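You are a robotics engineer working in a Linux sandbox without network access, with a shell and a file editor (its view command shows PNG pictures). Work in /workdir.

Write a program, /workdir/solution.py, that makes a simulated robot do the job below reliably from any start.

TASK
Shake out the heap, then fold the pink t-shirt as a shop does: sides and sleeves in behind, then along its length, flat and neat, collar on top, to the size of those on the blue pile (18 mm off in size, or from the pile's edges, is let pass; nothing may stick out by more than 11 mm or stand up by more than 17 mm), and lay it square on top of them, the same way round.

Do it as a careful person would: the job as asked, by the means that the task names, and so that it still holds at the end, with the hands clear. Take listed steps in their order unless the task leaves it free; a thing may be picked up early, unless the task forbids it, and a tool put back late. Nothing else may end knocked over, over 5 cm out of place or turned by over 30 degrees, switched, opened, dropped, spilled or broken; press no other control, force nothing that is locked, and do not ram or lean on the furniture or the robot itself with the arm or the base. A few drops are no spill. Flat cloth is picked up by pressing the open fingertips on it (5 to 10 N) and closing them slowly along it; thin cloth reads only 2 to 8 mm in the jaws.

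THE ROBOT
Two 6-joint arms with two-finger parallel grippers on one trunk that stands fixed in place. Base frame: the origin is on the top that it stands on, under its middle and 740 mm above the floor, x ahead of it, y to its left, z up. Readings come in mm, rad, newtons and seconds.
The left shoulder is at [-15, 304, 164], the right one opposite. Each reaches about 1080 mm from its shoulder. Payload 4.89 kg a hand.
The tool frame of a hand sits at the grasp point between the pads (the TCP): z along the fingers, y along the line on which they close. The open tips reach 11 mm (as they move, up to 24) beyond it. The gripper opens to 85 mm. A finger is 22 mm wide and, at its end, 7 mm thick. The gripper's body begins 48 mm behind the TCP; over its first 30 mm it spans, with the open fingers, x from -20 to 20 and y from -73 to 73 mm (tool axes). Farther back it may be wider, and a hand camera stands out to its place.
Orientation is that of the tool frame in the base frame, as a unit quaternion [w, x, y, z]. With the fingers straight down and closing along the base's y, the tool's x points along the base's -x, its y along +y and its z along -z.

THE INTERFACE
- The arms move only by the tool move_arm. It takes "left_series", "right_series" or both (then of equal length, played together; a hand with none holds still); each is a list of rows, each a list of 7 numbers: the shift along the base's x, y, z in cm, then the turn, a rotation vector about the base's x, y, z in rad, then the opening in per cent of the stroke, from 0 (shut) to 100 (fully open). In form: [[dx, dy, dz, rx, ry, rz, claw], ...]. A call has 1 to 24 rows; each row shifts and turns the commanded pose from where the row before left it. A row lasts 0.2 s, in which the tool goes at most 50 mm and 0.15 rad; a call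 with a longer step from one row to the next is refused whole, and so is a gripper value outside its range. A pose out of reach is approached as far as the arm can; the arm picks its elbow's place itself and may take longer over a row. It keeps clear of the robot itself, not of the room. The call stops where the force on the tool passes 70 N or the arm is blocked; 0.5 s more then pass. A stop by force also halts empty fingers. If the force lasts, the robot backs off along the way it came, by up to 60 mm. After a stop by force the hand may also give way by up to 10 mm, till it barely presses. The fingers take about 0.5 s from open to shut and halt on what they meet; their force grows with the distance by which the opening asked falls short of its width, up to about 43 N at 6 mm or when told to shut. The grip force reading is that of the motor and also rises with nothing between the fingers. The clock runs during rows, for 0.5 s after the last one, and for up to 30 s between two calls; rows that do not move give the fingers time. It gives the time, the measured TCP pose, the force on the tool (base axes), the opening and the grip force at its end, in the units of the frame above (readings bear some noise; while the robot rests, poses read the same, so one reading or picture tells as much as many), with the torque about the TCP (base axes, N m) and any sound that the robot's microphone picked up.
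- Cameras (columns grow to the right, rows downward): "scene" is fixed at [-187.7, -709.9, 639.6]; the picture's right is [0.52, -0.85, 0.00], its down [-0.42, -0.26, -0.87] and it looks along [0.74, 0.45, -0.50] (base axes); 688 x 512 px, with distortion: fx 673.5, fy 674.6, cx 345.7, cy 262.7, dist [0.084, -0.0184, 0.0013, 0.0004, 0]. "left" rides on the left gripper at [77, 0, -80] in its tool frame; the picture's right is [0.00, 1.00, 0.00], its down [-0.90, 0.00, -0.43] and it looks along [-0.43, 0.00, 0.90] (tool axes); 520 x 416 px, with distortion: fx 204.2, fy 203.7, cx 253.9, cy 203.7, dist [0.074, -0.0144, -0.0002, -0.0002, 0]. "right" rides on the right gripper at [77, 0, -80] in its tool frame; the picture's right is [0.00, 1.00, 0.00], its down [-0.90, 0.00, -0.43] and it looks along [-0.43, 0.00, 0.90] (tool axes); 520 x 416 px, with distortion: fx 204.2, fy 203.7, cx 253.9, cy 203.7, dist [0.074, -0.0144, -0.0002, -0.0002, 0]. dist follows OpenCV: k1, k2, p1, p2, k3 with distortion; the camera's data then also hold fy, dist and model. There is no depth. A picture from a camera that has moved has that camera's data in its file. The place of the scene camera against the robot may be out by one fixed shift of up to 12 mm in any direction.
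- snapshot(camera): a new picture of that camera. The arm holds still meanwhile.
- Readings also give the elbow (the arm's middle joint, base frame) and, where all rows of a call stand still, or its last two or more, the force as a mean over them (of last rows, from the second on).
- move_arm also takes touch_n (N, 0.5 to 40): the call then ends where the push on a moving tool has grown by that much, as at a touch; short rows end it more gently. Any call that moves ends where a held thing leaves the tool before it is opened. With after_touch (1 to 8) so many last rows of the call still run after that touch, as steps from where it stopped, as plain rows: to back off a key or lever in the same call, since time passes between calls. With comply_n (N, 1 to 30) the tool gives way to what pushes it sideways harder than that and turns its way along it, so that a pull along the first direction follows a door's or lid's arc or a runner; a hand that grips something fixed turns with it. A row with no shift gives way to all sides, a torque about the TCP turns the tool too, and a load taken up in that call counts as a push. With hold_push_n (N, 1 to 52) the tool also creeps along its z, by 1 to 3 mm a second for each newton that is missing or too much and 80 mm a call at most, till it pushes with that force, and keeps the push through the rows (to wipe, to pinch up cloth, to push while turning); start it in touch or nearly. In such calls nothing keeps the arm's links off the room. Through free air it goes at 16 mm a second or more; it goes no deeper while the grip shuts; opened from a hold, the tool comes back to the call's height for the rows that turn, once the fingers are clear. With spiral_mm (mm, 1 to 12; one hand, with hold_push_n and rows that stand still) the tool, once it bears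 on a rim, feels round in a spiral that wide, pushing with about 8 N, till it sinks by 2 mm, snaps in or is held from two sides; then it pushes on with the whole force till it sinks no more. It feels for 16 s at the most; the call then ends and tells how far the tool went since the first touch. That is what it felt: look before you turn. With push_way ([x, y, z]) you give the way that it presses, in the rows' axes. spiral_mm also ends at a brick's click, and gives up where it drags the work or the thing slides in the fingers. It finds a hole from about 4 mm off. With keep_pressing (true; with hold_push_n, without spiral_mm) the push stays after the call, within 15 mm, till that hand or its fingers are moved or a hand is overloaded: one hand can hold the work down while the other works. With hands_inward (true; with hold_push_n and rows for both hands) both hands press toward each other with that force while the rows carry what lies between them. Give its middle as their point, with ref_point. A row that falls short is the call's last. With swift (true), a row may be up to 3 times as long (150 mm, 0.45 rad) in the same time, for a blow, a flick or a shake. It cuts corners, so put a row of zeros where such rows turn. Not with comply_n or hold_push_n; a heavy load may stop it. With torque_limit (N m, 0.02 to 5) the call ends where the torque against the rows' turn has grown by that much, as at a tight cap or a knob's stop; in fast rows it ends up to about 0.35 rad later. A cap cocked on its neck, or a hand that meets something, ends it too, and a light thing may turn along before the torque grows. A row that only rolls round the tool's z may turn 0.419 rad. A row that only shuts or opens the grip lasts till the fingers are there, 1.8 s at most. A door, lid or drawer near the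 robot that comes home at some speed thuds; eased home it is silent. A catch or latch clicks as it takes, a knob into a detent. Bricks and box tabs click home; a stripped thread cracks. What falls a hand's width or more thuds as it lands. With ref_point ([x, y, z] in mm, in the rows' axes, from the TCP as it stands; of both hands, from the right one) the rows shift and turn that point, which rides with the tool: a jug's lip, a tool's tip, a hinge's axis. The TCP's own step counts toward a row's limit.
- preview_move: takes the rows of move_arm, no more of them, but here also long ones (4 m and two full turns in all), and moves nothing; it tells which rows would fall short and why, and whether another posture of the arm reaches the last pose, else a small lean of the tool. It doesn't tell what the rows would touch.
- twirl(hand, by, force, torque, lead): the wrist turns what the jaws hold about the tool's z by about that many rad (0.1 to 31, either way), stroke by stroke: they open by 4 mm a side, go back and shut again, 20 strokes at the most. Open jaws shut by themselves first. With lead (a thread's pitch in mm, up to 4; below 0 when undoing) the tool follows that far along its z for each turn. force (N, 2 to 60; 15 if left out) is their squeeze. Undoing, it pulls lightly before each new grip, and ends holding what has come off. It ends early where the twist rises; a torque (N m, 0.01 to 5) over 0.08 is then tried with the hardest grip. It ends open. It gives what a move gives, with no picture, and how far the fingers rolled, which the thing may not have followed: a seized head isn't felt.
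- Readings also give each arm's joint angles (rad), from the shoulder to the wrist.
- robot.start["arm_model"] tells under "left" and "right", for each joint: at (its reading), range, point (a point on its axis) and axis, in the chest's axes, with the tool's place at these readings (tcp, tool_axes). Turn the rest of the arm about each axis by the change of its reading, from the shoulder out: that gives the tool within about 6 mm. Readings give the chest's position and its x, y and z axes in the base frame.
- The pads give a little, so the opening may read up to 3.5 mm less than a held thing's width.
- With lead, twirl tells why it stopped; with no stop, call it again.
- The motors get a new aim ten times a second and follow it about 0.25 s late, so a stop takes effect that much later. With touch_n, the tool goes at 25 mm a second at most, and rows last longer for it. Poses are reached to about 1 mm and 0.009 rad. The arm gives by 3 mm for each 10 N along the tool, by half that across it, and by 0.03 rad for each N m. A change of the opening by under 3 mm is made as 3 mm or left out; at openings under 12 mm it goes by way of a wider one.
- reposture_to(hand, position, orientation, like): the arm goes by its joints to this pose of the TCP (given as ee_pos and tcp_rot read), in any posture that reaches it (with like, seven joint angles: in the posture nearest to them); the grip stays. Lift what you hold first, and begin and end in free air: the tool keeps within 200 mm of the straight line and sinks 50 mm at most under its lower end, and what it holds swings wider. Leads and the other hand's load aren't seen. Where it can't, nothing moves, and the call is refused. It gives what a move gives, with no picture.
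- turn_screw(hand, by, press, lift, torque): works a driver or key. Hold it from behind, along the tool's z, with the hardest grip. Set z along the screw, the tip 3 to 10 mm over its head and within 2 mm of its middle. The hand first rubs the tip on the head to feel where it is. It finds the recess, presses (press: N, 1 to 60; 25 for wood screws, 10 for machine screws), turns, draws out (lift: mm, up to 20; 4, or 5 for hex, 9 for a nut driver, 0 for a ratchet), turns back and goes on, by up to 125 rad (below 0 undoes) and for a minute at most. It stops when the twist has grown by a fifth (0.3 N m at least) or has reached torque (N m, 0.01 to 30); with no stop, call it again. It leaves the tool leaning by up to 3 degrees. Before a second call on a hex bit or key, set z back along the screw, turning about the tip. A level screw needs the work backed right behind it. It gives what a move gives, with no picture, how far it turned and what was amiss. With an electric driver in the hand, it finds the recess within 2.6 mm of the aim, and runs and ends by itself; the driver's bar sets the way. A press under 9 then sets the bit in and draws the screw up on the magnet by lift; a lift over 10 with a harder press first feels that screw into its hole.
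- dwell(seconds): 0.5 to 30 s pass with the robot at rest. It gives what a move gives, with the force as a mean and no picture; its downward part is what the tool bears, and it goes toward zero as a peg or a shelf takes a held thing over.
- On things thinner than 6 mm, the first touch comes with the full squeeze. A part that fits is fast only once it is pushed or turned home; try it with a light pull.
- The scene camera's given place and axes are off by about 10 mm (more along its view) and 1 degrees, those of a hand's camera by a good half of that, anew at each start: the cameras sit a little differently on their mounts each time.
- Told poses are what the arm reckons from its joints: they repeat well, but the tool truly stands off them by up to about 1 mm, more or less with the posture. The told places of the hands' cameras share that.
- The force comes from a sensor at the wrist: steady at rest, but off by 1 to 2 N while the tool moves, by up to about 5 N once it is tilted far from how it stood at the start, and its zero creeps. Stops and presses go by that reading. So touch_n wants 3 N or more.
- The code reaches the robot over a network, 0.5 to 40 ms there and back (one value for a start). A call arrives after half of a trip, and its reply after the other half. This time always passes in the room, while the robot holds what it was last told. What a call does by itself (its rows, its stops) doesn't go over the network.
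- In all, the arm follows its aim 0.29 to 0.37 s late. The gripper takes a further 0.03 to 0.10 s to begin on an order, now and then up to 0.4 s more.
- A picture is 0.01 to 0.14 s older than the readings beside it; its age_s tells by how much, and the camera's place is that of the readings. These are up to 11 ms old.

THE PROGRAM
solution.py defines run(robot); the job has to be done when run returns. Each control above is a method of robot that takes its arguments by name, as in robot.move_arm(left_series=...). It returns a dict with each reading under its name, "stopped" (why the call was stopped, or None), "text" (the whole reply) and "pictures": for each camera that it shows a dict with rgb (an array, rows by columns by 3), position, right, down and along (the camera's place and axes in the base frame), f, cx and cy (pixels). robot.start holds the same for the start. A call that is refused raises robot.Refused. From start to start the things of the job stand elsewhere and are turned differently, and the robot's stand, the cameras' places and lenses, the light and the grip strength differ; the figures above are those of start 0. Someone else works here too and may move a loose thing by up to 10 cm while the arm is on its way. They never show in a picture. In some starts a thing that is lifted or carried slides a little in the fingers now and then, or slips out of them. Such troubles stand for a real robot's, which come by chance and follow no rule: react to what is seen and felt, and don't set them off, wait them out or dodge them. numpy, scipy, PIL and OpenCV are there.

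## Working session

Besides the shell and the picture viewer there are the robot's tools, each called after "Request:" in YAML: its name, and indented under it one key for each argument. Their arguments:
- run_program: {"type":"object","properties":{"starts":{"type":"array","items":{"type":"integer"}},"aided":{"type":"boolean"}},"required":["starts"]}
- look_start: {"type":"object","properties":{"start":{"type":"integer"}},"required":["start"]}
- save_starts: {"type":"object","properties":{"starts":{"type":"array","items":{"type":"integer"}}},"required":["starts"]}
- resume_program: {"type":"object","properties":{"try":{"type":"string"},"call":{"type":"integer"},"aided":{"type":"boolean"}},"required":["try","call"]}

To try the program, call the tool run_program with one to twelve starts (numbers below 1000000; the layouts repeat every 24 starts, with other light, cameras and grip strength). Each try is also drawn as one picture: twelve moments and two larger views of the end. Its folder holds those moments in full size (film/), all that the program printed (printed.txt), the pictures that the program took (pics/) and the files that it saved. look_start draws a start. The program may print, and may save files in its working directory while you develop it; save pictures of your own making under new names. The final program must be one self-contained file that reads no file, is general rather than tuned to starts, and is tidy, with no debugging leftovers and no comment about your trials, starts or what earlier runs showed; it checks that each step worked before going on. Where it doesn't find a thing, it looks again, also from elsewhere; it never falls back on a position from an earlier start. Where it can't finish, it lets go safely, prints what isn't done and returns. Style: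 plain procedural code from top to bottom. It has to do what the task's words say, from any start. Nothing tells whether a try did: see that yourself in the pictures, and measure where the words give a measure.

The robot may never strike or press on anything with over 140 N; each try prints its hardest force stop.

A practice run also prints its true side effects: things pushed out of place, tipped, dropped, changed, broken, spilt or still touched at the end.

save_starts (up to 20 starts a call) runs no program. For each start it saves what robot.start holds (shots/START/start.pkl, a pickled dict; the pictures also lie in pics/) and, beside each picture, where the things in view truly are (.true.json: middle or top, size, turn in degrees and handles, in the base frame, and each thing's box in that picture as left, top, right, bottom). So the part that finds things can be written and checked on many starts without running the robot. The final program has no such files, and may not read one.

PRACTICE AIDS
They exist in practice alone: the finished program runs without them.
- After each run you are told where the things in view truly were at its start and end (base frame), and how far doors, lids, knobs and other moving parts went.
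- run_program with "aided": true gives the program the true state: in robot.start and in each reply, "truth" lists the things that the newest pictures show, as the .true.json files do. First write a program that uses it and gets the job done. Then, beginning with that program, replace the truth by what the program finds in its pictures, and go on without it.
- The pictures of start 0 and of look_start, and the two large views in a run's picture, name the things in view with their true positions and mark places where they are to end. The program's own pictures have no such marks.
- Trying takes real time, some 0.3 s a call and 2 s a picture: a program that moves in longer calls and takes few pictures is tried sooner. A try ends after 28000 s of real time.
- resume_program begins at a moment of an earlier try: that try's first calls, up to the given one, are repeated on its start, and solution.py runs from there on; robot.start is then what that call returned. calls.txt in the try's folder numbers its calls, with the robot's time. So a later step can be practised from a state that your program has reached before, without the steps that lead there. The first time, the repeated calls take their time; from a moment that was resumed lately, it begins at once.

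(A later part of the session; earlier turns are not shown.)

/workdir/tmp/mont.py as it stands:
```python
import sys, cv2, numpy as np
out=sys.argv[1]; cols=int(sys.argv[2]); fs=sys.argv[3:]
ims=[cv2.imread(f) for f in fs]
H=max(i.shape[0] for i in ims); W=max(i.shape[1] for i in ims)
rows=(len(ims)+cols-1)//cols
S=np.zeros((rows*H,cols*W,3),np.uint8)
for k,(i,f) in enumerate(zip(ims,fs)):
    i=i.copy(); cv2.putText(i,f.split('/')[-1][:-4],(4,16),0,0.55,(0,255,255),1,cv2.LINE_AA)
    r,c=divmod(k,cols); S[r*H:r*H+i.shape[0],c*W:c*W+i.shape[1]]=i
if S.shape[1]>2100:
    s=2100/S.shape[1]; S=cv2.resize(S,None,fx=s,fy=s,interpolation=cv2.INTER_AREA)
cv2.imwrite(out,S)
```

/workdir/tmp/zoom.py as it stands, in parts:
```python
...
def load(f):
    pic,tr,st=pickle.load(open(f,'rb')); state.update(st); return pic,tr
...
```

```bash
cd /workdir; sed -n 420,600p job.py; cat dbg.py; cat solution.py
```

```text
        return False
    if not move(**{hand: to(*pose(hand, gap, -1.5), rows=2) for hand, gap in gaps.items()}):
        return False
    widths = {hand: [*np.linspace(gap, 14, 7), 9, 9, 9] for hand, gap in gaps.items()}
    return move(**{hand: [to(*pose(hand, w[i + 1], -1.5 + 0.8 * (i % 2)), w[i] * (w[i] > 12)) for i in range(9)]
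                   for hand, w in widths.items()})


def take_packet(mask):
    """Takes the packet by the corners of its open end; gives its axes, the length that hangs and the hands' span."""
    middle, axes, size = box(mask, folding_place()[1][0])
    origin = middle - size[0] / 2 * axes[0]
    sides = edges_at(mask, origin, axes, [size[0] - 70])[0]
    across = dict(zip(HANDS, sides[::-1] + [-25, 25]))
    ends = {hand: ends_at(mask, origin, axes, t, 10)[1] for hand, t in across.items()}
    hang = min(ends.values()) - V["depth"]
    say("hang", round(hang), "sides", sides, ends)
    grips = {hand: origin + np.array([hang, t]) @ axes for hand, t in across.items()}

    def lifted(*steps):
        return both(*({hand: tips(hand, grips[hand] - back * axes[0], z, tilted(hand, axes, -0.38)) for hand in HANDS}
                      for back, z in steps))

    move(110, **{hand: tips(hand, grips[hand] + [0, 20 + 40 * SIDE[hand]], 190, tilted(hand, axes, -0.2), 60) for hand in HANDS})
    if not scoop(grips, {hand: min(ends[hand] + 5 - hang, 75) for hand in HANDS}, axes):
        let_go([0, 0], 40)
        return None
    move(45, **lifted((10, 50), (40, 95)))
    dropped = [shoulder_dropped(hand) for hand in HANDS]
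    show("hang")
    if any(dropped) or not holds(*HANDS):
        move(45, **lifted((10, 50), (-6, 14)))
        move(45, **{hand: [to(gap=24, rows=3), to(place(hand) + [*(45 * axes[0]), 0], rows=3), to(place(hand) + [*(50 * axes[0]), 90])]
                    for hand in HANDS})
        return None
    move(45, **lifted((90, 150), (170, PILE_TOP + hang)))
    return axes, hang, np.ptp(sides) - 48


def lay_on_pile(axes, hang, span):
    """Carries the hanging packet to the pile's far end and lays it down toward the collar's end, turned over."""
    centre, (along, _) = state["pile"]
    first, last = np.arctan2(*-axes[0][::-1]), np.arctan2(*along[::-1])
    start = np.mean([place(hand) + state["aim"][hand][1].apply([0, 0, tip(0)]) for hand in HANDS], 0)[:2]
    out, high = centre + 190 * along, PILE_TOP + hang + 30

    def pose(xy, z, angle=last, leans=np.zeros((2, 2)), rows=1):
        frame, poses = axes_at(angle, 1), {}
        for hand, toward in zip(HANDS, leans):
            rot = lean(turned(hand, frame[0]), toward @ frame)
            poses[hand] = to(np.array([*(xy + SIDE[hand] * span / 2 * frame[1]), z]) - rot.apply([0, 0, tip(0)]), rot, rows=rows)
        return poses

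    if not move(45, **both(*(pose(start + (out - start) * share, high, first + (last - first) * min(1.3 * share, 1))
                             for share in np.linspace(0, 1, 8)[1:]))) or not holds(*HANDS):
        return False
    end, final = hang - 116, np.array([[-0.7, 0], [-0.7, 0]])
    for left in np.arange(0, 0.8, 0.15):
        leans = np.array([[-0.6, left], [-0.7, max(left - 0.15, 0)]])
        ways = both(pose(centre + 40 * along, high, last, leans), pose(centre - 120 * along, high, last, leans),
                    pose(centre - 120 * along, high - 36, last, leans, 4), pose(centre - 44 * along, high - 100, last, leans),
                    pose(centre + (end - 40) * along, PILE_TOP + 50, last, (leans + final) / 2),
                    pose(centre + end * along, PILE_TOP + 18, last, final, 3))
        if in_reach(**ways):
            break
    say("lay leans", round(left, 2))
    if not move(35, **ways) or not holds(*HANDS):
        return False
    move(45, **{hand: [to(gap=26, rows=3), to(place(hand) + [*(65 * along), 3], rows=4), to(place(hand) + [*(75 * along), 90])]
                for hand in HANDS})
    return True


def stroke(start, far, across, z):
    """Sets both hands lightly on the stacked shirt and draws its upper half this far toward the collar's end."""
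    centre, axes = state["pile"]

    def pose(u, height, rows=1):
        return {hand: tips(hand, centre + np.array([u, SIDE[hand] * across]) @ axes, PILE_TOP + height,
                           turned(hand, axes[0]), 28, rows) for hand in HANDS}

    move(60, **both(pose(start, 80), pose(start, z, 3), pose(start, z)))
    move(60, **both(pose(start + far, z, 4), pose(start + far, z), pose(start + far, 90, 2)))


def locate_pile(pic):
    found = find_pile(pic)
    if found and found[2] > 0.5:
        state["pile"] = found[0], found[1] @ axes_at(0.023, 1)
    say("pile", found and (found[0], found[1][0], round(found[2], 2), np.round(found[3], 3)))
    return bool(found and found[2] > 0.5)


def look_at_packet():
    """Looks at the pile again and at the packet; gives the packet's mask if its size and shape are right."""
    origin, axes = folding_place()
    x, y = origin + np.array([330, 0]) @ axes
    centre = state["pile"][0]
    move(110, left=[to([max(centre[0] + 90, 240), max(centre[1], y + 240), 300], down(0, 0.4), 85), to()],
         right=[to([x + 30, y - 10, 330], down(0, 0.3), 85), to()])
    locate_pile(look("left"))
    mask = shirt_mask([look("right")], 12.)
    middle, axes, size = box(mask, axes[0])
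    filled = mask.sum() * CELL ** 2 / size.prod()
    show("packet", None, middle, axes, 12)
    say("packet", size, round(filled, 2))
    return mask if np.all(np.abs(size - PILE_SIZE - [10, 0]) < 22) and filled > 0.83 else None


def look_at_result():
    """Looks down on the pile; gives by how much the shirt's edges miss the pile's, and how far cloth sticks out."""
    centre, axes = state["pile"]
    raised = {hand: to([*place(hand)[:2], max(place(hand)[2], 200)]) for hand in HANDS}
    move(110, left=[raised["left"], to([state["wall"] - 170, 520, 330], down(), 85), to([330, 780, 380], down(0.7))],
         right=[raised["right"], to(), look_down("right", [max(centre[0] + 60, 180), centre[1] - 20], 435), to()])
    pic = look("right")
    mask = shirt_mask([pic], PILE_TOP + 15)
    show("result", None, centre, axes, PILE_TOP + 15)
    if not mask.any():
        return np.inf, np.inf
    points = (outline(mask) - centre) @ axes.T
    low, high = points.min(0) - 1 + PILE_SIZE / 2, points.max(0) + 1 - PILE_SIZE / 2
    middle, own, size = box(mask, axes[0])
    sides = [*edges_at(mask, middle, own, np.arange(-90, 91, 10), 5).T, edges_at(mask, middle, own[::-1], np.arange(-80, 81, 10), 5)[:, 0]]
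    out = max(np.abs(side).max() - np.median(np.abs(side)) for side in sides)
    say("result low", low, "high", high, "size", size, "angle", np.degrees(np.arcsin(own[0] @ axes[1])).round(1), "out", round(out, 1))
    return np.abs([low, high, size - PILE_SIZE]).max(), out


def fold_and_stack(mask, origin, axes):
    """From the flat shirt with one side folded in to the packet on the pile; gives the step that failed, or None."""
    fold_far_side(mask, origin, axes)
    mask = look_at_strip(origin, axes)
    if mask is None:
        return "folding in the second side"
    mask = look_at_packet() if fold_in_half(mask) else None
    if mask is None:
        return "folding it along its length"
    press_packet(mask)
    for _ in range(3):
        mask = look_at_packet()
        held = mask is not None and take_packet(mask)
        if held or mask is None:
            break
    if not held:
        return "picking up the folded shirt"
    if not lay_on_pile(*held) or look_at_result()[0] > 25:
        return "laying it on the pile"
    centre, axes = state["pile"]
    pat([centre + np.array([s, t]) @ axes for s in (-95, -35, 30, 90) for t in (-72, 0, 72)], -axes[1], PILE_TOP)
    miss, out = look_at_result()
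    return None if miss < 16 and out < 10 else "laying it square and neat on the pile"


def run(robot):
    begin(robot)
    pics = survey()
    if not any(locate_pile(pics[k]) for k in (4, 2, 6, 0, 1)):
        print("Not done: the blue pile was not found.")
        return
    state["heaped"], spot, undone = True, None, "shaking out the shirt"
    while undone and state["reply"]["time"] < PATIENCE:
        corner, flat, spot = find_corner(spot), None, None
        if corner is not None and shake_out(corner):
            flat, spot = fold_first_side()
        undone = fold_and_stack(*flat) if flat else "shaking out the shirt"
        say("UNDONE", undone)
        if undone:
            put_down()
    print(f"Not done: {undone} failed." if undone else "Done.")
import core, os, re, time, pickle, cv2, numpy as np
from core import *
np.set_printoptions(precision=1,suppress=True,linewidth=220)
D={'t0':time.time(),'n':0,'truth':None}
def start_no():
    m=re.search(r'start(\d+)',os.getcwd()); return int(m.group(1)) if m else 0
def log(*a):
    with open('log.txt','a') as f: print(*a,file=f)
def note(o):
    s=f"[{time.time()-D['t0']:.0f}s t={o['time']}]"
    for h in HANDS: s+=f" {h[0].upper()}{np.round(o[h+'_ee_pos']).astype(int)} F{np.array(o[h+'_contact_force'])} w{o[h+'_width']} g{o[h+'_finger_force']}"
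    ex=[l for l in o['text'].split('\n') if not l.startswith(('time','left_','right_','chest','left joints allow','right joints allow','stops so far'))]
    log(s,ex or '')
    if ex: print(o['time'],[e[:150] for e in ex])
core.note=note
def look(hand):
    o=state['robot'].snapshot(camera=hand); D['truth']=o.get('truth')
    pic=o['pictures'][hand]; pic['hand']=hand
    D['n']+=1; D['prev']=D.get('pic'); D['pic']=pic
    pickle.dump((pic,D['truth'],{k:v for k,v in state.items() if k not in('robot',)}),open(f"p{D['n']:02d}.pkl",'wb'))
    t=truth()
    if t: log('TRUTH',D['n'],{k:np.round(v,2).tolist() for k,v in t.items() if k not in('box','name','corners')})
    return pic
core.look=look
def truth():
    for x in D['truth'] or []:
        if x['name'].startswith('pink'): return x
def snap(name):
    ims=[state['robot'].snapshot(camera=c)['pictures'][c]['rgb'][:,:,::-1] for c in ('left','right')]
    cv2.imwrite(f"s{D['n']:02d}_{name}.png",np.hstack(ims))
def show(name,pic=None,marks=(),lines=(),z=4.):
    if name=='hang':
        return cv2.imwrite(f"s{D['n']:02d}_hang.png",np.hstack([p['rgb'][:,:,::-1] for p in (D['prev'],D['pic'])]))
    pic=pic or D['pic']
    if name=='face':
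        if truth():
            C,D_=np.array(truth()['own_corners'])[2:,:2]; print('   truly front',bool((C-D_)@lines[1]>0))
        return close_up(name,pic,marks,lines,3,(100,100),0.7)
    if name in('strip','packet','result'):
        if truth(): print('   top',truth()['top_z'])
        return close_up(name,pic,marks,lines[::-1],z,(140,270)) if name=='strip' else close_up(name,pic,marks,lines,z)
    im=from_above(pic,pic['rgb'][:,:,::-1].copy(),z)
    px=lambda q:(int((q[1]-ORIGIN[1])/CELL),int((q[0]-ORIGIN[0])/CELL))
    for q in marks: cv2.drawMarker(im,px(q),(0,255,255),0,9)
    for l in lines: cv2.polylines(im,[np.array([px(q) for q in l])],True,(0,255,0),1)
    t=truth()
    if t:
        for k,q in zip('ABCDn',t['own_corners']+[t['neck']]): cv2.putText(im,k,(px(q)[0]-4,px(q)[1]+4),0,0.4,(255,255,255),1)
    cv2.putText(im,f"s{start_no()} {name}",(4,im.shape[0]-60),0,0.6,(0,255,255),1)
    cv2.imwrite(f"o{D['n']:02d}_{name}.png",im[30:-45,50:-50])
core.show=show

def restore(robot,f,n=20):
    begin(robot); st=pickle.load(open(f,'rb'))[2]; state['mount']=st['mount']; state['wall']=st['wall']; D['n']=n
    c,a=pickle.load(open('/workdir/tmp/piles.pkl','rb'))[start_no()%24]; state['pile']=st.get('pile',(np.array(c[:2]),axes_at(a,1)))
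def close_up(name,pic,centre,axes,z,half=(170,160),res=0.7):
    G=centre+np.stack(np.meshgrid(np.arange(-half[0],half[0],res),np.arange(-half[1],half[1],res),indexing='ij'),-1)@axes
    im=from_above(pic,pic['rgb'][:,:,::-1].copy(),z,G); px=lambda q:(int((q[1]+half[1])/res),int((q[0]+half[0])/res))
    if name=='result': cv2.rectangle(im,px([-122,-107.5]),px([122,107.5]),(0,255,255),1)
    cv2.putText(im,f"s{start_no()} {name}",(4,im.shape[0]-8),0,0.6,(0,255,255),1)
    cv2.imwrite(f"c{D['n']:02d}_{name}.png",im)
def side_view(name,centre,z=30):
    c=np.array([min(state['wall']-160,centre[0]+170),centre[1]-330]); d=unit(centre-c)
    move(110,right=[to([*c,260],inward('right')),to([*c,130],down(np.arctan2(d[1],d[0]),-0.75)),to()])
    side=core.look('right')['rgb'][::-1,::-1,::-1]
    cv2.imwrite(f"c{D['n']:02d}_{name}.png",cv2.resize(side[110:300,140:400],None,fx=2,fy=2,interpolation=cv2.INTER_CUBIC))
def low_view(name,centre,frm,hand='right',zc=75):
    d=unit(centre-frm); rot=down(np.arctan2(d[1],d[0]),-1.1)
    move(110,**{hand:[to([*place(hand)[:2],max(200,place(hand)[2])]),to([*frm,220],rot,85),to([*frm,zc]),to()]})
    side=core.look(hand)['rgb'][:,:,::-1]
    cv2.imwrite(f"c{D['n']:02d}_{name}.png",side)

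def inspect(side=True):
    from job import box
    c,ax=state['pile']
    move(110,left=[to([*place('left')[:2],max(place('left')[2],200)]),to([470,520,330],down(),85),to([330,780,380],down(0.7))],right=[to([*place('right')[:2],max(place('right')[2],200)]),to([max(c[0]+110,220),c[1]-20,330],down(0,0.44),85),to(),to()])
    pic=core.look('right'); close_up('result',pic,c,ax,58); m,a,size=box(shirt_mask([pic],58.),ax[0]); print('result',(m-c)@ax.T,size,np.degrees(np.arcsin(a[0]@ax[1])).round(1),'top',truth()['top_z'])
    if side: side_view('side',c)
    return pic
import sys
sys.path.insert(0,'/workdir')
from dbg import *
from job import *
import job
def run(robot):
    restore(robot,'/workdir/runs/035_start11/p22.pkl',40)
    pic=look('right'); mask=shirt_mask([pic],12.)
    held=take_packet(mask)
    if not held: return
    print(lay_on_pile(*held))
    stroke(55,24,82,7.)
    look_at_result(); side_view('side',state['pile'][0])
    centre, axes = state["pile"]
    move(100,right=to([*place('right')[:2],260],inward('right')))
    pat([centre + np.array([s, t]) @ axes for s in (90,30,-35,-95) for t in (-72, 0, 72)], -axes[1], PILE_TOP)
    look_at_result(); side_view('side',state['pile'][0])
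```

```bash
cd /workdir; ls runs | tail -20; ls runs/039*/ runs/038*/; cat runs/038*/printed.txt | tail -50; cat runs/039*/printed.txt | tail -40
```

```text
031_start14
032_start14
033_start14
034_start14
035_start0
035_start1
035_start11
035_start14
035_start16
035_start18
035_start2
035_start22
035_start3
035_start5
035_start6
035_start9
036_start1
037_start5
038_start11
039_start11
runs/038_start11/:
c44_result.png
c45_side.png
calls.txt
film
film.png
log.txt
p41.pkl
p42.pkl
p43.pkl
p44.pkl
p45.pkl
pics
printed.txt
s43_hang.png
s43_high.png
solution.py

runs/039_start11/:
c44_result.png
c45_side.png
c46_result.png
c47_side.png
calls.txt
film
film.png
log.txt
p41.pkl
p42.pkl
p43.pkl
p44.pkl
p45.pkl
p46.pkl
p47.pkl
pics
printed.txt
s43_hang.png
solution.py
202 hang 185 sides [-108.4  108.4] {'left': np.float64(235.1929178399725), 'right': np.float64(244.48608042341195)}
216   beyond left [157, 0, 0, 0]
216   beyond right [205, 0, 0, 0]
222 lay leans 0.15
True
   top 90.0
234 result low [11.3 -0.7] high [-1.8  4.8] size [229.2 217.9] angle -4.1 out 3.4
202 hang 185 sides [-108.4  108.4] {'left': np.float64(234.90496084489104), 'right': np.float64(244.1981234283305)}
216   beyond left [186, 0, 0, 0]
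216   beyond right [130, 0, 0, 0]
222 lay leans 0.15
True
   top 88.0
240 result low [16.1 -1.7] high [6.5 8.4] size [232.3 220.1] angle -4.3 out 2.4
245 pats 9
261.4 ['left hand out of reach, approached as far as the arm can: row 2 (row 2: the arm would meet the other arm; short by 56.0 mm and 0.122 rad)']
   top 87.0
261 result low [ 7.2 -3.6] high [4.9 6.5] size [231.  218.5] angle -6.6 out 8.9
```

```bash
cd /workdir; python3 tmp/mont.py tmp/m.png 3 runs/038_start11/c44_result.png runs/038_start11/c45_side.png runs/038_start11/s43_hang.png runs/039_start11/c44_result.png runs/039_start11/c46_result.png runs/039_start11/c47_side.png; ls runs/035_start11 runs/035_start14; cat runs/035_start14/printed.txt
```

```text
runs/035_start11:
c15_front.png
c17_back.png
c18_strip.png
c20_packet.png
c22_packet.png
c26_packet.png
c30_packet.png
c33_side.png
calls.txt
face15.pkl
face17.pkl
film
film.png
log.txt
o10_line.png
o11_line.png
o12_diag.png
o13_flat.png
o13_pick.png
o14_flat.png
o15_pick.png
o16_flat.png
o17_flap.png
o18_hem.png
p01.pkl
p02.pkl
p03.pkl
p04.pkl
p05.pkl
p06.pkl
p07.pkl
p08.pkl
p09.pkl
p10.pkl
p11.pkl
p12.pkl
p13.pkl
p14.pkl
p15.pkl
p16.pkl
p17.pkl
p18.pkl
p19.pkl
p20.pkl
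p21.pkl
p22.pkl
p23.pkl
p24.pkl
p25.pkl
p26.pkl
p27.pkl
p28.pkl
p29.pkl
p30.pkl
p31.pkl
p32.pkl
p33.pkl
pics
printed.txt
s24_hang.png
s28_hang.png
s32_hang.png
solution.py

runs/035_start14:
c16_front.png
c18_back.png
c19_strip.png
c21_packet.png
c23_packet.png
c26_result.png
c27_result.png
c28_side.png
calls.txt
face16.pkl
face18.pkl
film
film.png
log.txt
o10_line.png
o11_line.png
o12_diag.png
o13_flat.png
o13_pick.png
o14_flat.png
o14_pick.png
o15_flat.png
o16_pick.png
o17_flat.png
o18_flap.png
o19_hem.png
p01.pkl
p02.pkl
p03.pkl
p04.pkl
p05.pkl
p06.pkl
p07.pkl
p08.pkl
p09.pkl
p10.pkl
p11.pkl
p12.pkl
p13.pkl
p14.pkl
p15.pkl
p16.pkl
p17.pkl
p18.pkl
p19.pkl
p20.pkl
p21.pkl
p22.pkl
p23.pkl
p24.pkl
p25.pkl
p26.pkl
p27.pkl
p28.pkl
pics
printed.txt
s25_hang.png
solution.py
9 pile (array([211.8,  77.9]), array([1. , 0.2]), np.float64(1.0), array([ 0.1,  0. , -0. ,  0. ], dtype=float32))
88 fit 0.83 collar side 0.82
102.2 ["stopped in row 5 (right hand): the force on the tool changed by as much as was asked; the commanded pose now lies on the row's line, as far along as t"]
102 span 421.0
112 fit 0.91 collar side 0.99
112   bow 2 corner [-22.3 248.6] sleeve [297.9 360.9] collar [461.1 120.7]
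127 span 460.0
136 fit 0.95 collar side 0.98
136   bow 2 corner [-13.5 268.7] sleeve [337.6 365.6] collar [468.7 103. ]
  ring -0.007 True
155 span 460.0
165 fit 0.82 collar side 0.97
165   bow 1 corner [ -9.1 280.2] sleeve [343.  364.2] collar [467.3  98.5]
  ring 0.013 False
   top 35.0
181 strip [494.  223.6] [-111.3 -111.6 -110.5 -111.  -110.8 -110.2 -109.7 -111.5 -110.6] [219.  222.3 222.3 221.7 221.5 221.2 221.5 223.3 221.5]
183 hem tilt -0.24
210 pile (array([212.2,  77.7]), array([1. , 0.1]), np.float64(1.0), array([ 0.1,  0. , -0. ,  0. ], dtype=float32))
   top 49.0
210 packet [251.  226.5] 0.91
210 short 44
218 pats 9
230.3 ['stopped in row 4 (right hand): the held thing left the tool; the commanded pose is now the measured one']
236 pile (array([211.7,  78.5]), array([1. , 0.2]), np.float64(1.0), array([ 0.1,  0. , -0. , -0. ], dtype=float32))
   top 39.0
236 packet [251.1 227.4] 0.92
236 hang 194 sides [-112.1  113.5]
245   beyond left [68, 0, 0, 0]
245   beyond right [16, 16, 0, 0]
251 lay leans 0.0
   top 82.0
263 result low [ 3.2 -8.8] high [-2.5 11.8] size [237.4 235.3] angle -1.4 out 5.0
263 pats 12
   top 74.0
284 result low [-0.4 -9. ] high [-2.9  6.4] size [241.5 230.2] angle -0.2 out 1.8
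284 UNDONE None
Done.
```

View /workdir/tmp/m.png

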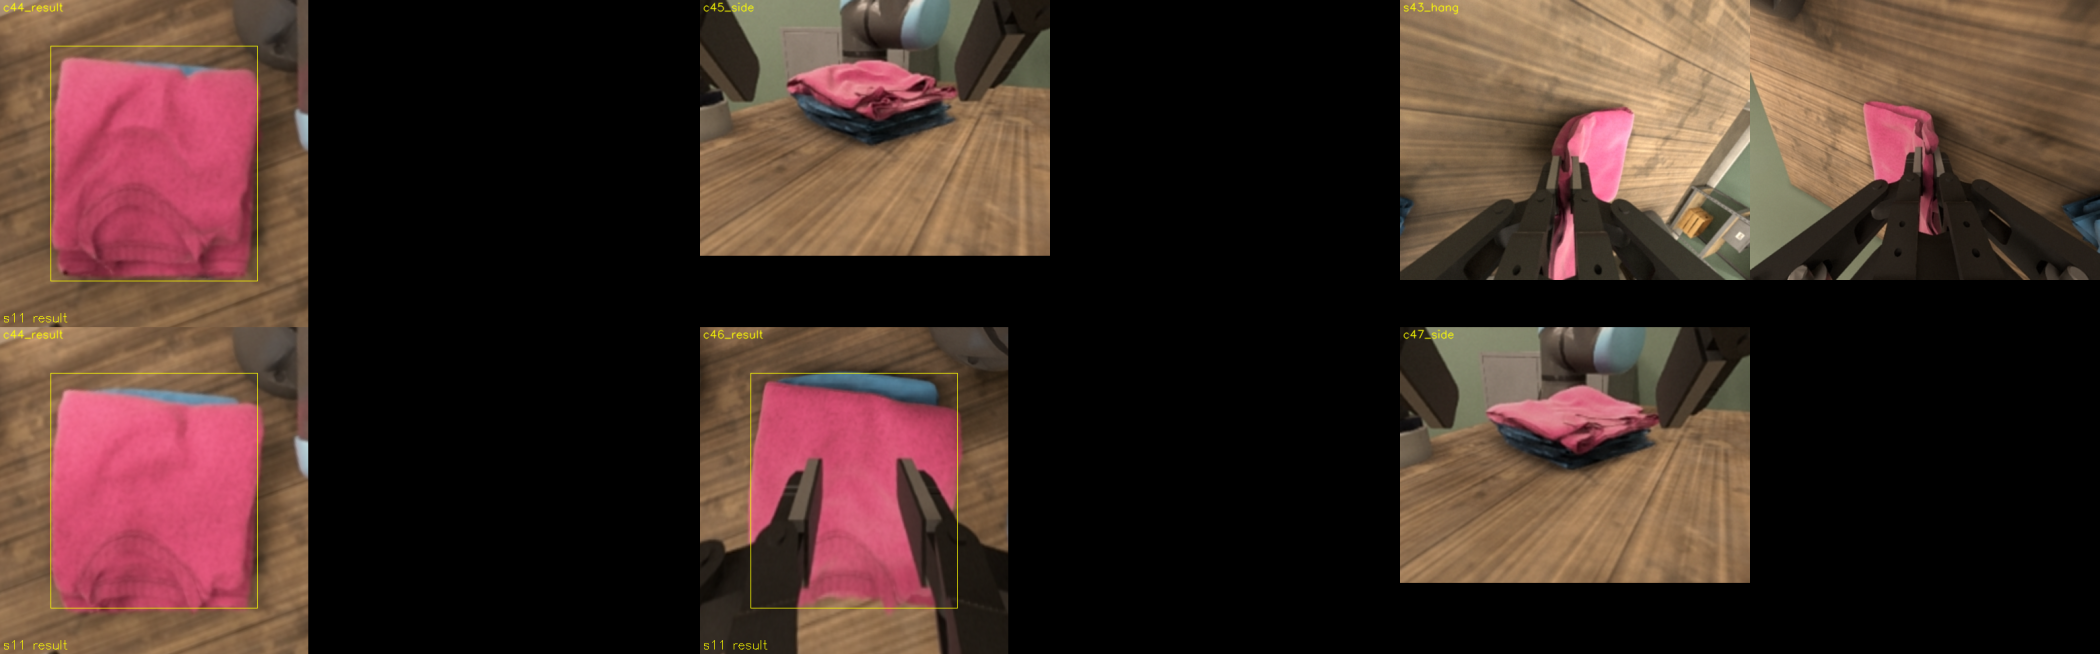

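View /workdir/runs/038_start11/film.png

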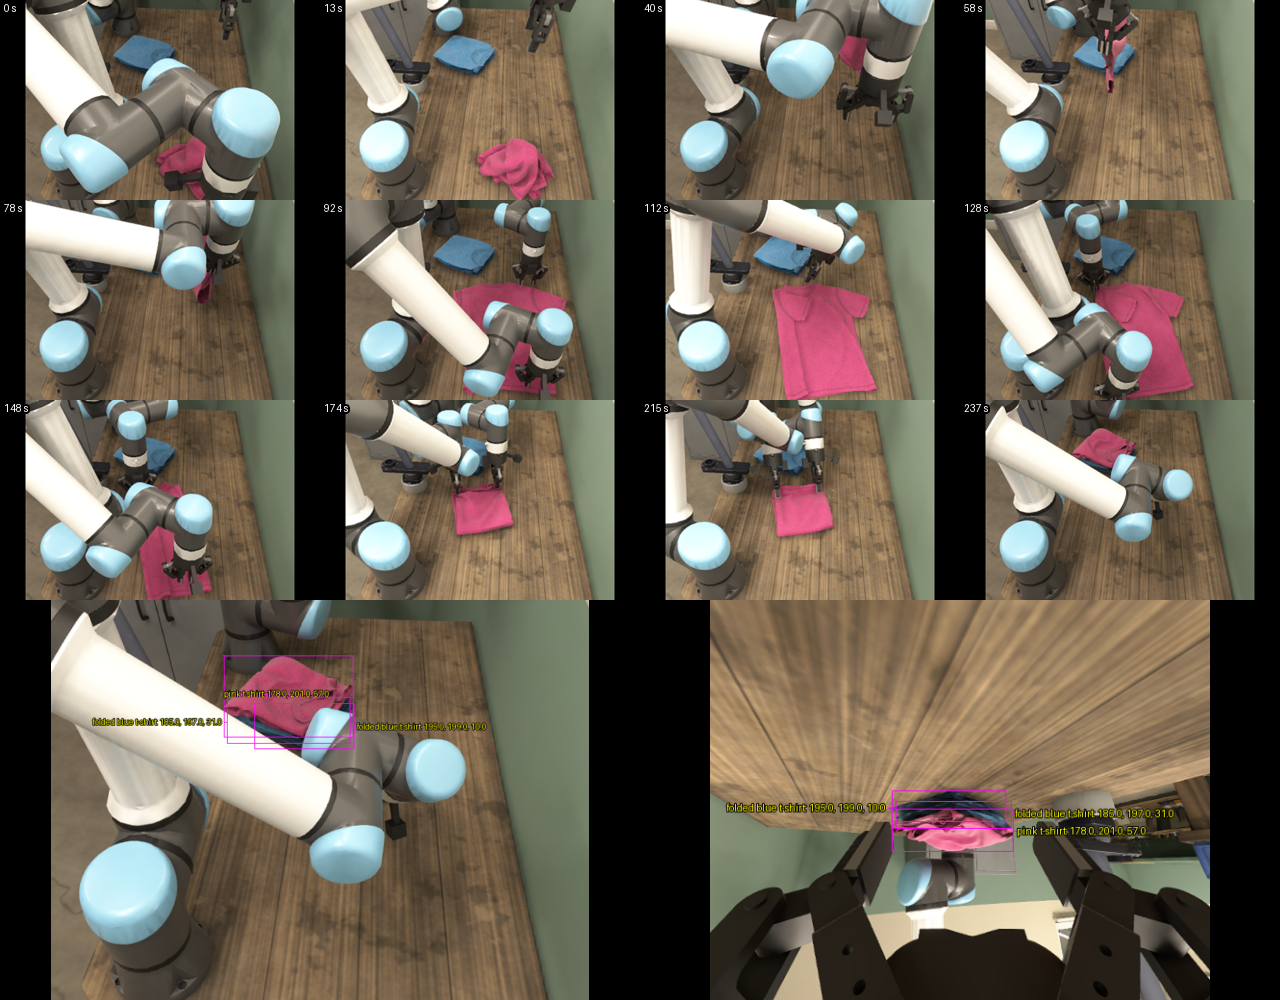

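```bash
cd /workdir; ls runs | awk -F_ '{print $1}' | uniq -c | tr '\n' ' '; echo; ls tmp | tr '\n' ' '; echo; for n in $(ls runs | awk -F_ '{print $1}' | uniq); do d=$(ls -d runs/${n}_* | head -1); echo "== $d $(wc -l < $d/solution.py) $(ls $d | grep -E '^[cso][0-9]+_' | sed 's/^[a-z][0-9]*_//; s/.png//' | sort -u | tr '\n' ' ')"; done
```

```text
      1 002       1 004       1 005       4 006       2 007       1 008       4 009      12 010      12 011       8 012      12 013      12 014       1 015       8 016      12 017       1 018      12 019       1 020       1 021       1 022      12 023       1 024       1 025       1 026      12 027       1 028       1 029       1 030       1 031       1 032       1 033       1 034      12 035       1 036       1 037       1 038       1 039 
a.py cal.py core_v1.py core_v2.py core_v5.py d00.png d01.png d02.png d03.png d04.png d05.png d06.png d07.png d08.png d09.png d10.png d11.png d12.png d13.png d14.png d15.png d16.png d17.png diagtest.py driver.py ed.py edge.py face.py fit.py job_v2.py job_v3.py job_v4_routeB.py job_v5.py kin.py lay.py m.png m2.png m3.png mont.py mounts.pkl pile.py pile2.py pile3.py piles.pkl plan.py res.py sheet.png sheet.py vis.py x.py z.py zoom.py 
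== runs/002_start1  
== runs/004_start0 32 
== runs/005_start0 16 
== runs/006_start1 16 
== runs/007_start11 38 
== runs/008_start14 36 
== runs/009_start10 37 line survey 
== runs/010_start0 14 
== runs/011_start12 14 
== runs/012_start0 61 diag heap line side 
== runs/013_start0 11 diag line pick side strip 
== runs/014_start0 8 
== runs/015_start0 16 end pile side 
== runs/016_start0 20 
== runs/017_start0 19 
== runs/018_start0 10 mid 
== runs/019_start0 25 
== runs/020_start0 25 
== runs/021_start0 10 mid 
== runs/022_start0 10 mid 
== runs/023_start0 28 
== runs/024_start0 16 flap flat strip 
== runs/025_start0 12 hang hem packet result side 
== runs/026_start0 12 hang hem packet result side 
== runs/027_start0 36 back diag flap flat front hang hem line packet pick result side strip 
== runs/028_start14 27 hem packet side0 side1 
== runs/029_start14 18 hang packet result side 
== runs/030_start14 18 hang packet result side 
== runs/031_start14 14 hang packet result side strip 
== runs/032_start14 15 hang packet result side strip 
== runs/033_start14 13 hang packet result side 
== runs/034_start14 16 hang packet result side 
== runs/035_start0 17 back diag flap flat front hang hem line packet pick result side strip 
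== runs/036_start1 3 
== runs/037_start5 3 
== runs/038_start11 12 hang high result side 
== runs/039_start11 17 hang result side bash: runs/002_start1/solution.py: No such file or directory
```

```bash
cd /workdir; python3 -c "
import pickle,numpy as np
p=pickle.load(open('tmp/piles.pkl','rb'))
for k in sorted(p): print(k,np.round(p[k][0][:2]),round(np.degrees(p[k][1]),1))
"; cat runs/035_start11/calls.txt | sed -n 60,112p | cut -c1-150
```

```text
0 [201. 184.] 13.0
1 [205. 218.] -15.0
2 [196. 188.] -20.0
3 [122. 183.] -2.0
4 [213. 202.] 13.0
5 [150. 204.] 3.0
6 [219. 204.] 29.0
7 [201. 205.] -11.0
8 [166. 174.] 0.0
9 [ 98. 199.] 13.0
10 [167. 199.] 11.0
11 [185. 197.] -20.0
12 [197. 170.] 12.0
13 [178. 196.] 13.0
14 [212.  79.] 10.0
15 [205. 191.] 14.0
16 [ 73. 204.] 9.0
17 [159. 204.] 21.0
18 [216. 155.] 18.0
19 [189. 190.] -7.0
20 [184. 205.] 10.0
21 [150. 191.] -6.0
22 [ 96. 204.] 3.0
23 [116. 202.] -5.0
60 134.1 s move_arm
61 134.1 s snapshot
62 137.6 s move_arm
63 138.7 s move_arm
64 144.7 s move_arm
65 147.8 s move_arm
66 150.1 s move_arm
67 150.2 s snapshot
68 153.9 s move_arm
69 153.9 s preview_move
70 153.9 s preview_move
71 155.9 s move_arm
72 157.0 s move_arm
73 161.4 s move_arm
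74 162.9 s move_arm
75 164.0 s move_arm
76 174.3 s move_arm
77 175.3 s move_arm
78 177.9 s move_arm
79 179.2 s move_arm
80 182.1 s move_arm
81 182.1 s snapshot
82 182.3 s snapshot
83 182.4 s preview_move
84 182.4 s preview_move
85 182.4 s preview_move
86 182.5 s preview_move
87 182.5 s preview_move
88 182.5 s preview_move
89 182.5 s preview_move
90 182.5 s preview_move
91 182.6 s preview_move
92 188.1 s move_arm
93 189.6 s move_arm
94 195.1 s move_arm
95 198.6 s move_arm
96 200.7 s move_arm
97 200.7 s snapshot
98 200.8 s snapshot
99 203.6 s move_arm
100 204.9 s move_arm
101 206.0 s move_arm
102 212.8 s move_arm
103 214.3 s move_arm
104 214.4 s snapshot
105 214.4 s snapshot
106 215.7 s move_arm
107 218.4 s move_arm
108 221.3 s move_arm
109 221.3 s snapshot
110 221.5 s snapshot
111 224.2 s move_arm
112 225.5 s move_arm
```

```bash
cd /workdir; diff <(grep -n '^def \|"""' tmp/job_v4_routeB.py) /dev/null | cut -c1-200; sed -n '/^def lay_on_pile/,$p' tmp/job_v4_routeB.py | head -120; cat runs/025_start0/solution.py; cat runs/015_start0/solution.py;  cat runs/024_start0/solution.py
```

```text
1,49d0
< 9:def both(*poses):
< 13:def then(first, second):
< 18:def turned(hand, way):
< 19:    """The tool pointing down, closing along this way, with its camera on the outer side."""
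< 23:def abreast(x, y, span, z, rows=1):
< 27:def off_pile(points):
< 32:def let_go(shift, gap=30.):
< 36:def overview(z=470., xy=None):
< 43:def far_end(mask, origin):
< 49:def draw_line(hand, closing, length):
< 50:    """Lifts and shakes the shirt, draws it out on the table and gives the place of its trailing end."""
< 68:def find_corner(pic, heaped):
< 69:    """Takes the shirt by its middle and draws it out, so that a corner trails; gives that corner's place."""
< 84:def stretch(most):
< 89:def shake_out(corner):
< 90:    """From one corner to the opposite one, from there to one side of the shirt, which is shaken and laid flat."""
< 125:def folding_place():
< 126:    """Where the middle of the hem is to lie, and the shirt's axes there."""
< 134:def lay_flat(span):
< 135:    """Lays the hanging shirt down from the wall toward the robot."""
< 151:def edges_at(mask, origin, axes, places):
< 152:    """The least and the greatest t of the cloth at these values of s."""
< 158:def hang_by_fold_line(spots, axes):
< 159:    """Lifts the shirt by the fold line of its far side and lays it down turned over, with that side folded in."""
< 174:def near_fold(mask, origin, axes):
< 175:    """The frame of the fold on the robot's side, with its origin at the hem, and how far that fold is from straight."""
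< 183:def landmarks(mask, origin, axes):
< 184:    """The hem's far corner, the far sleeve's tip and the middle between the collar's tips, in the near fold's frame."""
< 190:def front_up(pic, centre, axes):
< 194:def fold_first_side():
< 195:    """Turns the shirt over by a fold line till it lies flat, back up, with its near side folded in.
< 197:    Gives its mask and the fold's frame; else the place of a corner to start again from, or None."""
< 225:def fold_far_side(mask, origin, axes):
< 226:    """Takes the far side by the hem's corner and the sleeve's tip and turns it over onto the back."""
< 258:def box(mask, toward):
< 259:    """The middle, the axes (the first one nearest to toward, the second to its right) and the size of the cloth."""
< 267:def tilted(hand, axes, tilt):
< 268:    """The tool closing along the strip, with its fingers pointing this far toward the collar."""
< 272:def fold_in_half(mask):
< 273:    """Carries the hem over onto the shoulders. The far hand grips first and leans aside to make room for the near one."""
< 309:def pat(spots, way, z):
< 310:    """Presses the open fingertips of the right hand on each spot in turn."""
< 319:def lay_on_pile(mask):
< 320:    """Takes the packet by the corners of its open end and lays it on the pile, turned over."""
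< 374:def locate_pile(pic):
< 382:def look_at_packet():
< 392:def press_sides(mask):
< 400:def fold_onto_pile(mask):
< 401:    """Lifts the strip by its shoulders, lays its lower half on the pile and the upper half back over it."""
def lay_on_pile(mask):
    """Takes the packet by the corners of its open end and lays it on the pile, turned over."""
    middle, axes, size = box(mask, folding_place()[1][0])
    origin = middle - size[0] / 2 * axes[0]
    points = (outline(mask) - origin) @ axes.T
    sides = edges_at(mask, origin, axes, [size[0] - 70])[0]
    across = dict(zip(HANDS, sides[::-1] + [-V["in"], V["in"]]))
    edge = min(points[np.abs(points[:, 1] - t) < 4, 0].max() for t in across.values())
    hang, gap = edge - V["depth"], V["pgap"]
    print("edges", [points[np.abs(points[:, 1] - t) < 4, 0].max() for t in across.values()], "hang", hang)
    spots = {hand: origin + np.array([hang + gap / 2, t]) @ axes for hand, t in across.items()}
    show("packet", None, spots.values())
    move(110, **{hand: tips(hand, spots[hand] + [0, 40 * SIDE[hand]], 170, tilted(hand, axes, V["ptilt"]), gap) for hand in HANDS})
    closing = pinch({hand: (spots[hand], tilted(hand, axes, V["ptilt"])) for hand in HANDS}, gap, push=14., drift=-0.5 * axes[0])
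    if not closing:
        return False
    centre, (along, across) = state["pile"]
    span = np.ptp(sides) - 2 * V["in"] + 2
    first, last = np.arctan2(*-axes[0][::-1]), np.arctan2(*along[::-1])
    grip, out = (spots["left"] + spots["right"]) / 2, centre + 190 * along

    def pose(xy, z, angle=last, leans=np.zeros((2, 2)), rows=1):
        frame = axes_at(angle, 1)
        tilted = {hand: lean(turned(hand, frame[0]), tilt @ frame) for hand, tilt in zip(HANDS, leans)}
        return {hand: to(np.array([*(xy + SIDE[hand] * span / 2 * frame[1]), z]) - tilted[hand].apply([0, 0, tip(0)]), tilted[hand], rows=rows)
                for hand in HANDS}

    high = PILE_TOP + hang + 30
    lifts = [{hand: to(closing[hand][-1][0] + [*(-back * axes[0]), up]) for hand in HANDS} for back, up in ((10, 50), (40, 95), (90, 150), (170, high - 30))]
    move(45, **then(closing, both(*lifts[:2])))
    show("hang")
    move(45, **both(*lifts[2:]))
    if not holds(*HANDS):
        return False
    start = grip - 170 * axes[0]
    move(45, **both(*[pose(start + (out - start) * share, high, first + (last - first) * min(1.3 * share, 1)) for share in np.linspace(0, 1, 8)[1:]]))
    end, back = hang - 116, -120
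    final = np.array([[-0.7, 0], [-0.7, 0]])
    for left, right in ((0, 0), (0.15, 0), (0.3, 0.15), (0.45, 0.3), (0.6, 0.45), (0.75, 0.6)):
        leans = np.array([[-0.6, left], [-0.7, right]])
        ways = both(pose(centre + 40 * along, high, last, leans), pose(centre + back * along, high, last, leans),
                    pose(centre + back * along, high - 36, last, leans, 4),
                    pose(centre + (back + 76) * along, PILE_TOP + hang - 70, last, leans),
                    pose(centre + (end - 40) * along, PILE_TOP + 50, last, (leans + final) / 2),
                    pose(centre + end * along, PILE_TOP + 18, last, final, 3))
        if in_reach(**ways):
            break
    print("lay leans", left, right)
    move(35, **ways)
    done = holds(*HANDS)
    move(45, **{hand: [to(gap=26, rows=3), to(place(hand) + [*(55 * along), 3], rows=4), to(place(hand) + [*(70 * along), 90])]
                for hand in HANDS})
    return done


def locate_pile(pic):
    found = find_pile(pic)
    if found and found[2] > 0.5:
        state["pile"] = found[0], found[1] @ axes_at(0.023, 1)
    print("pile", found and (found[0], found[1][0], round(found[2], 2), np.round(found[3], 3)))
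    return bool(found and found[2] > 0.5)


def look_at_packet():
    origin, axes = folding_place()
    x, y = origin + np.array([330, 0]) @ axes
    centre = state["pile"][0]
    move(110, left=[to([max(centre[0] + 90, 240), max(centre[1], y + 240), 300], down(0, 0.4), 85), to()],
         right=[to([x + 30, y - 10, 330], down(0, 0.3), 85), to()])
    locate_pile(look("left"))
    return look("right")


def press_sides(mask):
    middle, axes, size = box(mask, folding_place()[1][0])
    origin, places = middle - size[0] / 2 * axes[0], np.linspace(40, size[0] - 62, 5)
    edges = edges_at(mask, origin, axes, places) + [12, -12]
    spots = [*zip(places, edges[:, 0]), (350, 0), *zip(places[::-1], edges[::-1, 1])]
    return pat(origin + np.array(spots) @ axes, -axes[0], 0.)


def fold_onto_pile(mask):
    """Lifts the strip by its shoulders, lays its lower half on the pile and the upper half back over it."""
    middle, axes, size = box(mask, folding_place()[1][0])
    origin = middle - size[0] / 2 * axes[0]
    points = (outline(mask) - origin) @ axes.T
    sides = edges_at(mask, origin, axes, [size[0] - 60])[0]
    across = dict(zip(HANDS, sides[::-1] + [-V["in"], V["in"]]))
    ends = {hand: np.sort(points[np.abs(points[:, 1] - t) < 3, 0])[[0, -1]] for hand, t in across.items()}
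    print("ends", ends, "sides", sides)
    gap = 40
    spots = {hand: origin + np.array([ends[hand][1] - 5 - gap / 2, t]) @ axes for hand, t in across.items()}
    hang = np.mean([np.ptp(end) for end in ends.values()]) - 5 - gap + 8
    show("packet", None, spots.values())
    move(110, **{hand: tips(hand, spots[hand] + [0, 40 * SIDE[hand]], 170, tilted(hand, axes, -0.08), gap) for hand in HANDS})
    closing = pinch({hand: (spots[hand], tilted(hand, axes, -0.08)) for hand in HANDS}, gap, push=9., drift=-0.6 * axes[0])
    if not closing:
        return False
    centre, (along, across) = state["pile"]
    span = np.ptp(sides) - 2 * V["in"] + 3
    first, last = np.arctan2(*-axes[0][::-1]), np.arctan2(*along[::-1])
    grip, out = (spots["left"] + spots["right"]) / 2, centre + 170 * along

    def pose(xy, z, angle=last, leans=np.zeros((2, 2)), rows=1):
        frame = axes_at(angle, 1)
        tilted = {hand: lean(turned(hand, frame[0]), tilt @ frame) for hand, tilt in zip(HANDS, leans)}
        return {hand: to(np.array([*(xy + SIDE[hand] * span / 2 * frame[1]), z]) - tilted[hand].apply([0, 0, tip(0)]), tilted[hand], rows=rows)
                for hand in HANDS}

    high = PILE_TOP + hang + 25
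    lifts = [{hand: to(closing[hand][-1][0] + [*(-back * axes[0]), up]) for hand in HANDS} for back, up in ((10, 50), (50, 180), (50, 340))]
    move(45, **closing)
    move(45, **both(lifts[0]))
    if not holds(*HANDS):
        return False
    move(45, **both(*lifts[1:]))
    show("hang")
    if not holds(*HANDS):
        return False
    start = grip - 50 * axes[0]
import sys
sys.path.insert(0,'/workdir')
from dbg import *
from job import *
def run(robot):
    restore(robot,'/workdir/runs/024_start0/p24.pkl',30)
    pic=look('right'); mask=shirt_mask([pic],8.)
    print(fold_in_half(mask)); o,ax=folding_place()
    pic=overview(330.,o+[350,0]@ax); mask=shirt_mask([pic],14.); m,ax,size=box(mask,ax[0]); print(m,ax[0],size); close_up('packet',pic,m,ax,14)
    print(lay_on_pile(mask)); c,ax=state['pile']
    move(110,left=[to([400,400,330],inward('left'),85),to([400,560,400],down()),to([300,740,400],down(0.6)),to([220,900,340],down(1.2))],right=[to(),to([350,100,330],down(0.5,0.2),85),to([c[0]+30,c[1],330],down(0,0.44)),to(),to()])
    close_up('result',look('right'),c,ax,55); side_view('side',c)
import sys
sys.path.insert(0,'/workdir')
from steps import *
def run(robot):
    restore(robot,'/workdir/runs/013_start0/p14.pkl'); E=state['wall']
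    pic=look('right'); t=truth(); c,ax,size=box(shirt_mask([pic],10.),np.array(t['neck'][:2])-t['centre'][:2]); print(c,ax,size)
    move(110,left=park_left(),right=[to(),to(),over([200,185]),to()])
    pic=look('right'); pile=find_pile(pic); print(pile); show('pile',pic,[pile[0]])
    p=c+ax[0]*(229-size[0]/2); a=np.arctan2(ax[0][1],ax[0][0])
    state['roll']=QUARTER
    w=pinch({'right':(p,down(a+state['roll']))},40,base=2.)
    move(45,right=w['right']+[to([*p,120]),to([*p,325]),to(rows=2)])
    pickle.dump(robot.snapshot(camera='scene')['pictures']['scene'],open('hang.pkl','wb'))
    lay_on_pile(pile,0.7)
    move(110,right=[over(pile[0]),to()]); pic=look('right'); show('end',pic,z=55.)
    side_view(pile[0],'side')
import sys
sys.path.insert(0,'/workdir')
from dbg import *
from job import *
def run(robot):
    restore(robot,'/workdir/runs/012_start0/p13.pkl')
    pic=look('right')
    for cycle in range(2):
        mask=shirt_mask([pic]); o,ax,q=fit_far_half(mask)
        ring=ring_darkness(pic,o+457*ax[0],ax,3.); near=edges_at(mask,o,ax,[30,130,230,330,415])[:,0]
        show('flat',pic,[],[o+HALF_SHIRT@ax]); print('fit',round(q,2),'ring',round(ring,3),near,o,ax[0])
        if cycle and ring<0.04: break
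        print(hang_by_fold_line(o,ax)); pic=overview()
    mask=shirt_mask([pic]); o,ax,q=fit_far_half(mask); print('fit',round(q,2),edges_at(mask,o,ax,[30,130,230,330,415]).T)
    print(fold_far_side(mask,o,ax)); pic=overview(400.,o+[235,0]@ax); mask=shirt_mask([pic],8.)
    print(edges_at(mask,o,ax,[30,130,230,330,415]).T); close_up('strip',pic,o+[235,0]@ax,ax[::-1],8,(150,270))
```

```bash
cd /workdir; python3 tmp/mont.py tmp/m.png 4 runs/015_start0/*end*.png runs/015_start0/*pile*.png runs/015_start0/*side*.png runs/035_start11/c18_strip.png runs/035_start11/c22_packet.png runs/035_start14/c27_result.png runs/035_start14/c28_side.png runs/035_start11/c17_back.png; ls runs/015_start0 runs/016_start0 runs/017_start0
```

```text
runs/015_start0:
calls.txt
film
film.png
hang.pkl
log.txt
o22_pile.png
o23_end.png
o24_side.png
p21.pkl
p22.pkl
p23.pkl
p24.pkl
pics
printed.txt
solution.py

runs/016_start0:
calls.txt
film
film.png
log.txt
pics
prev.pkl
printed.txt
solution.py

runs/017_start0:
calls.txt
film
film.png
log.txt
pics
prev.pkl
printed.txt
solution.py
```

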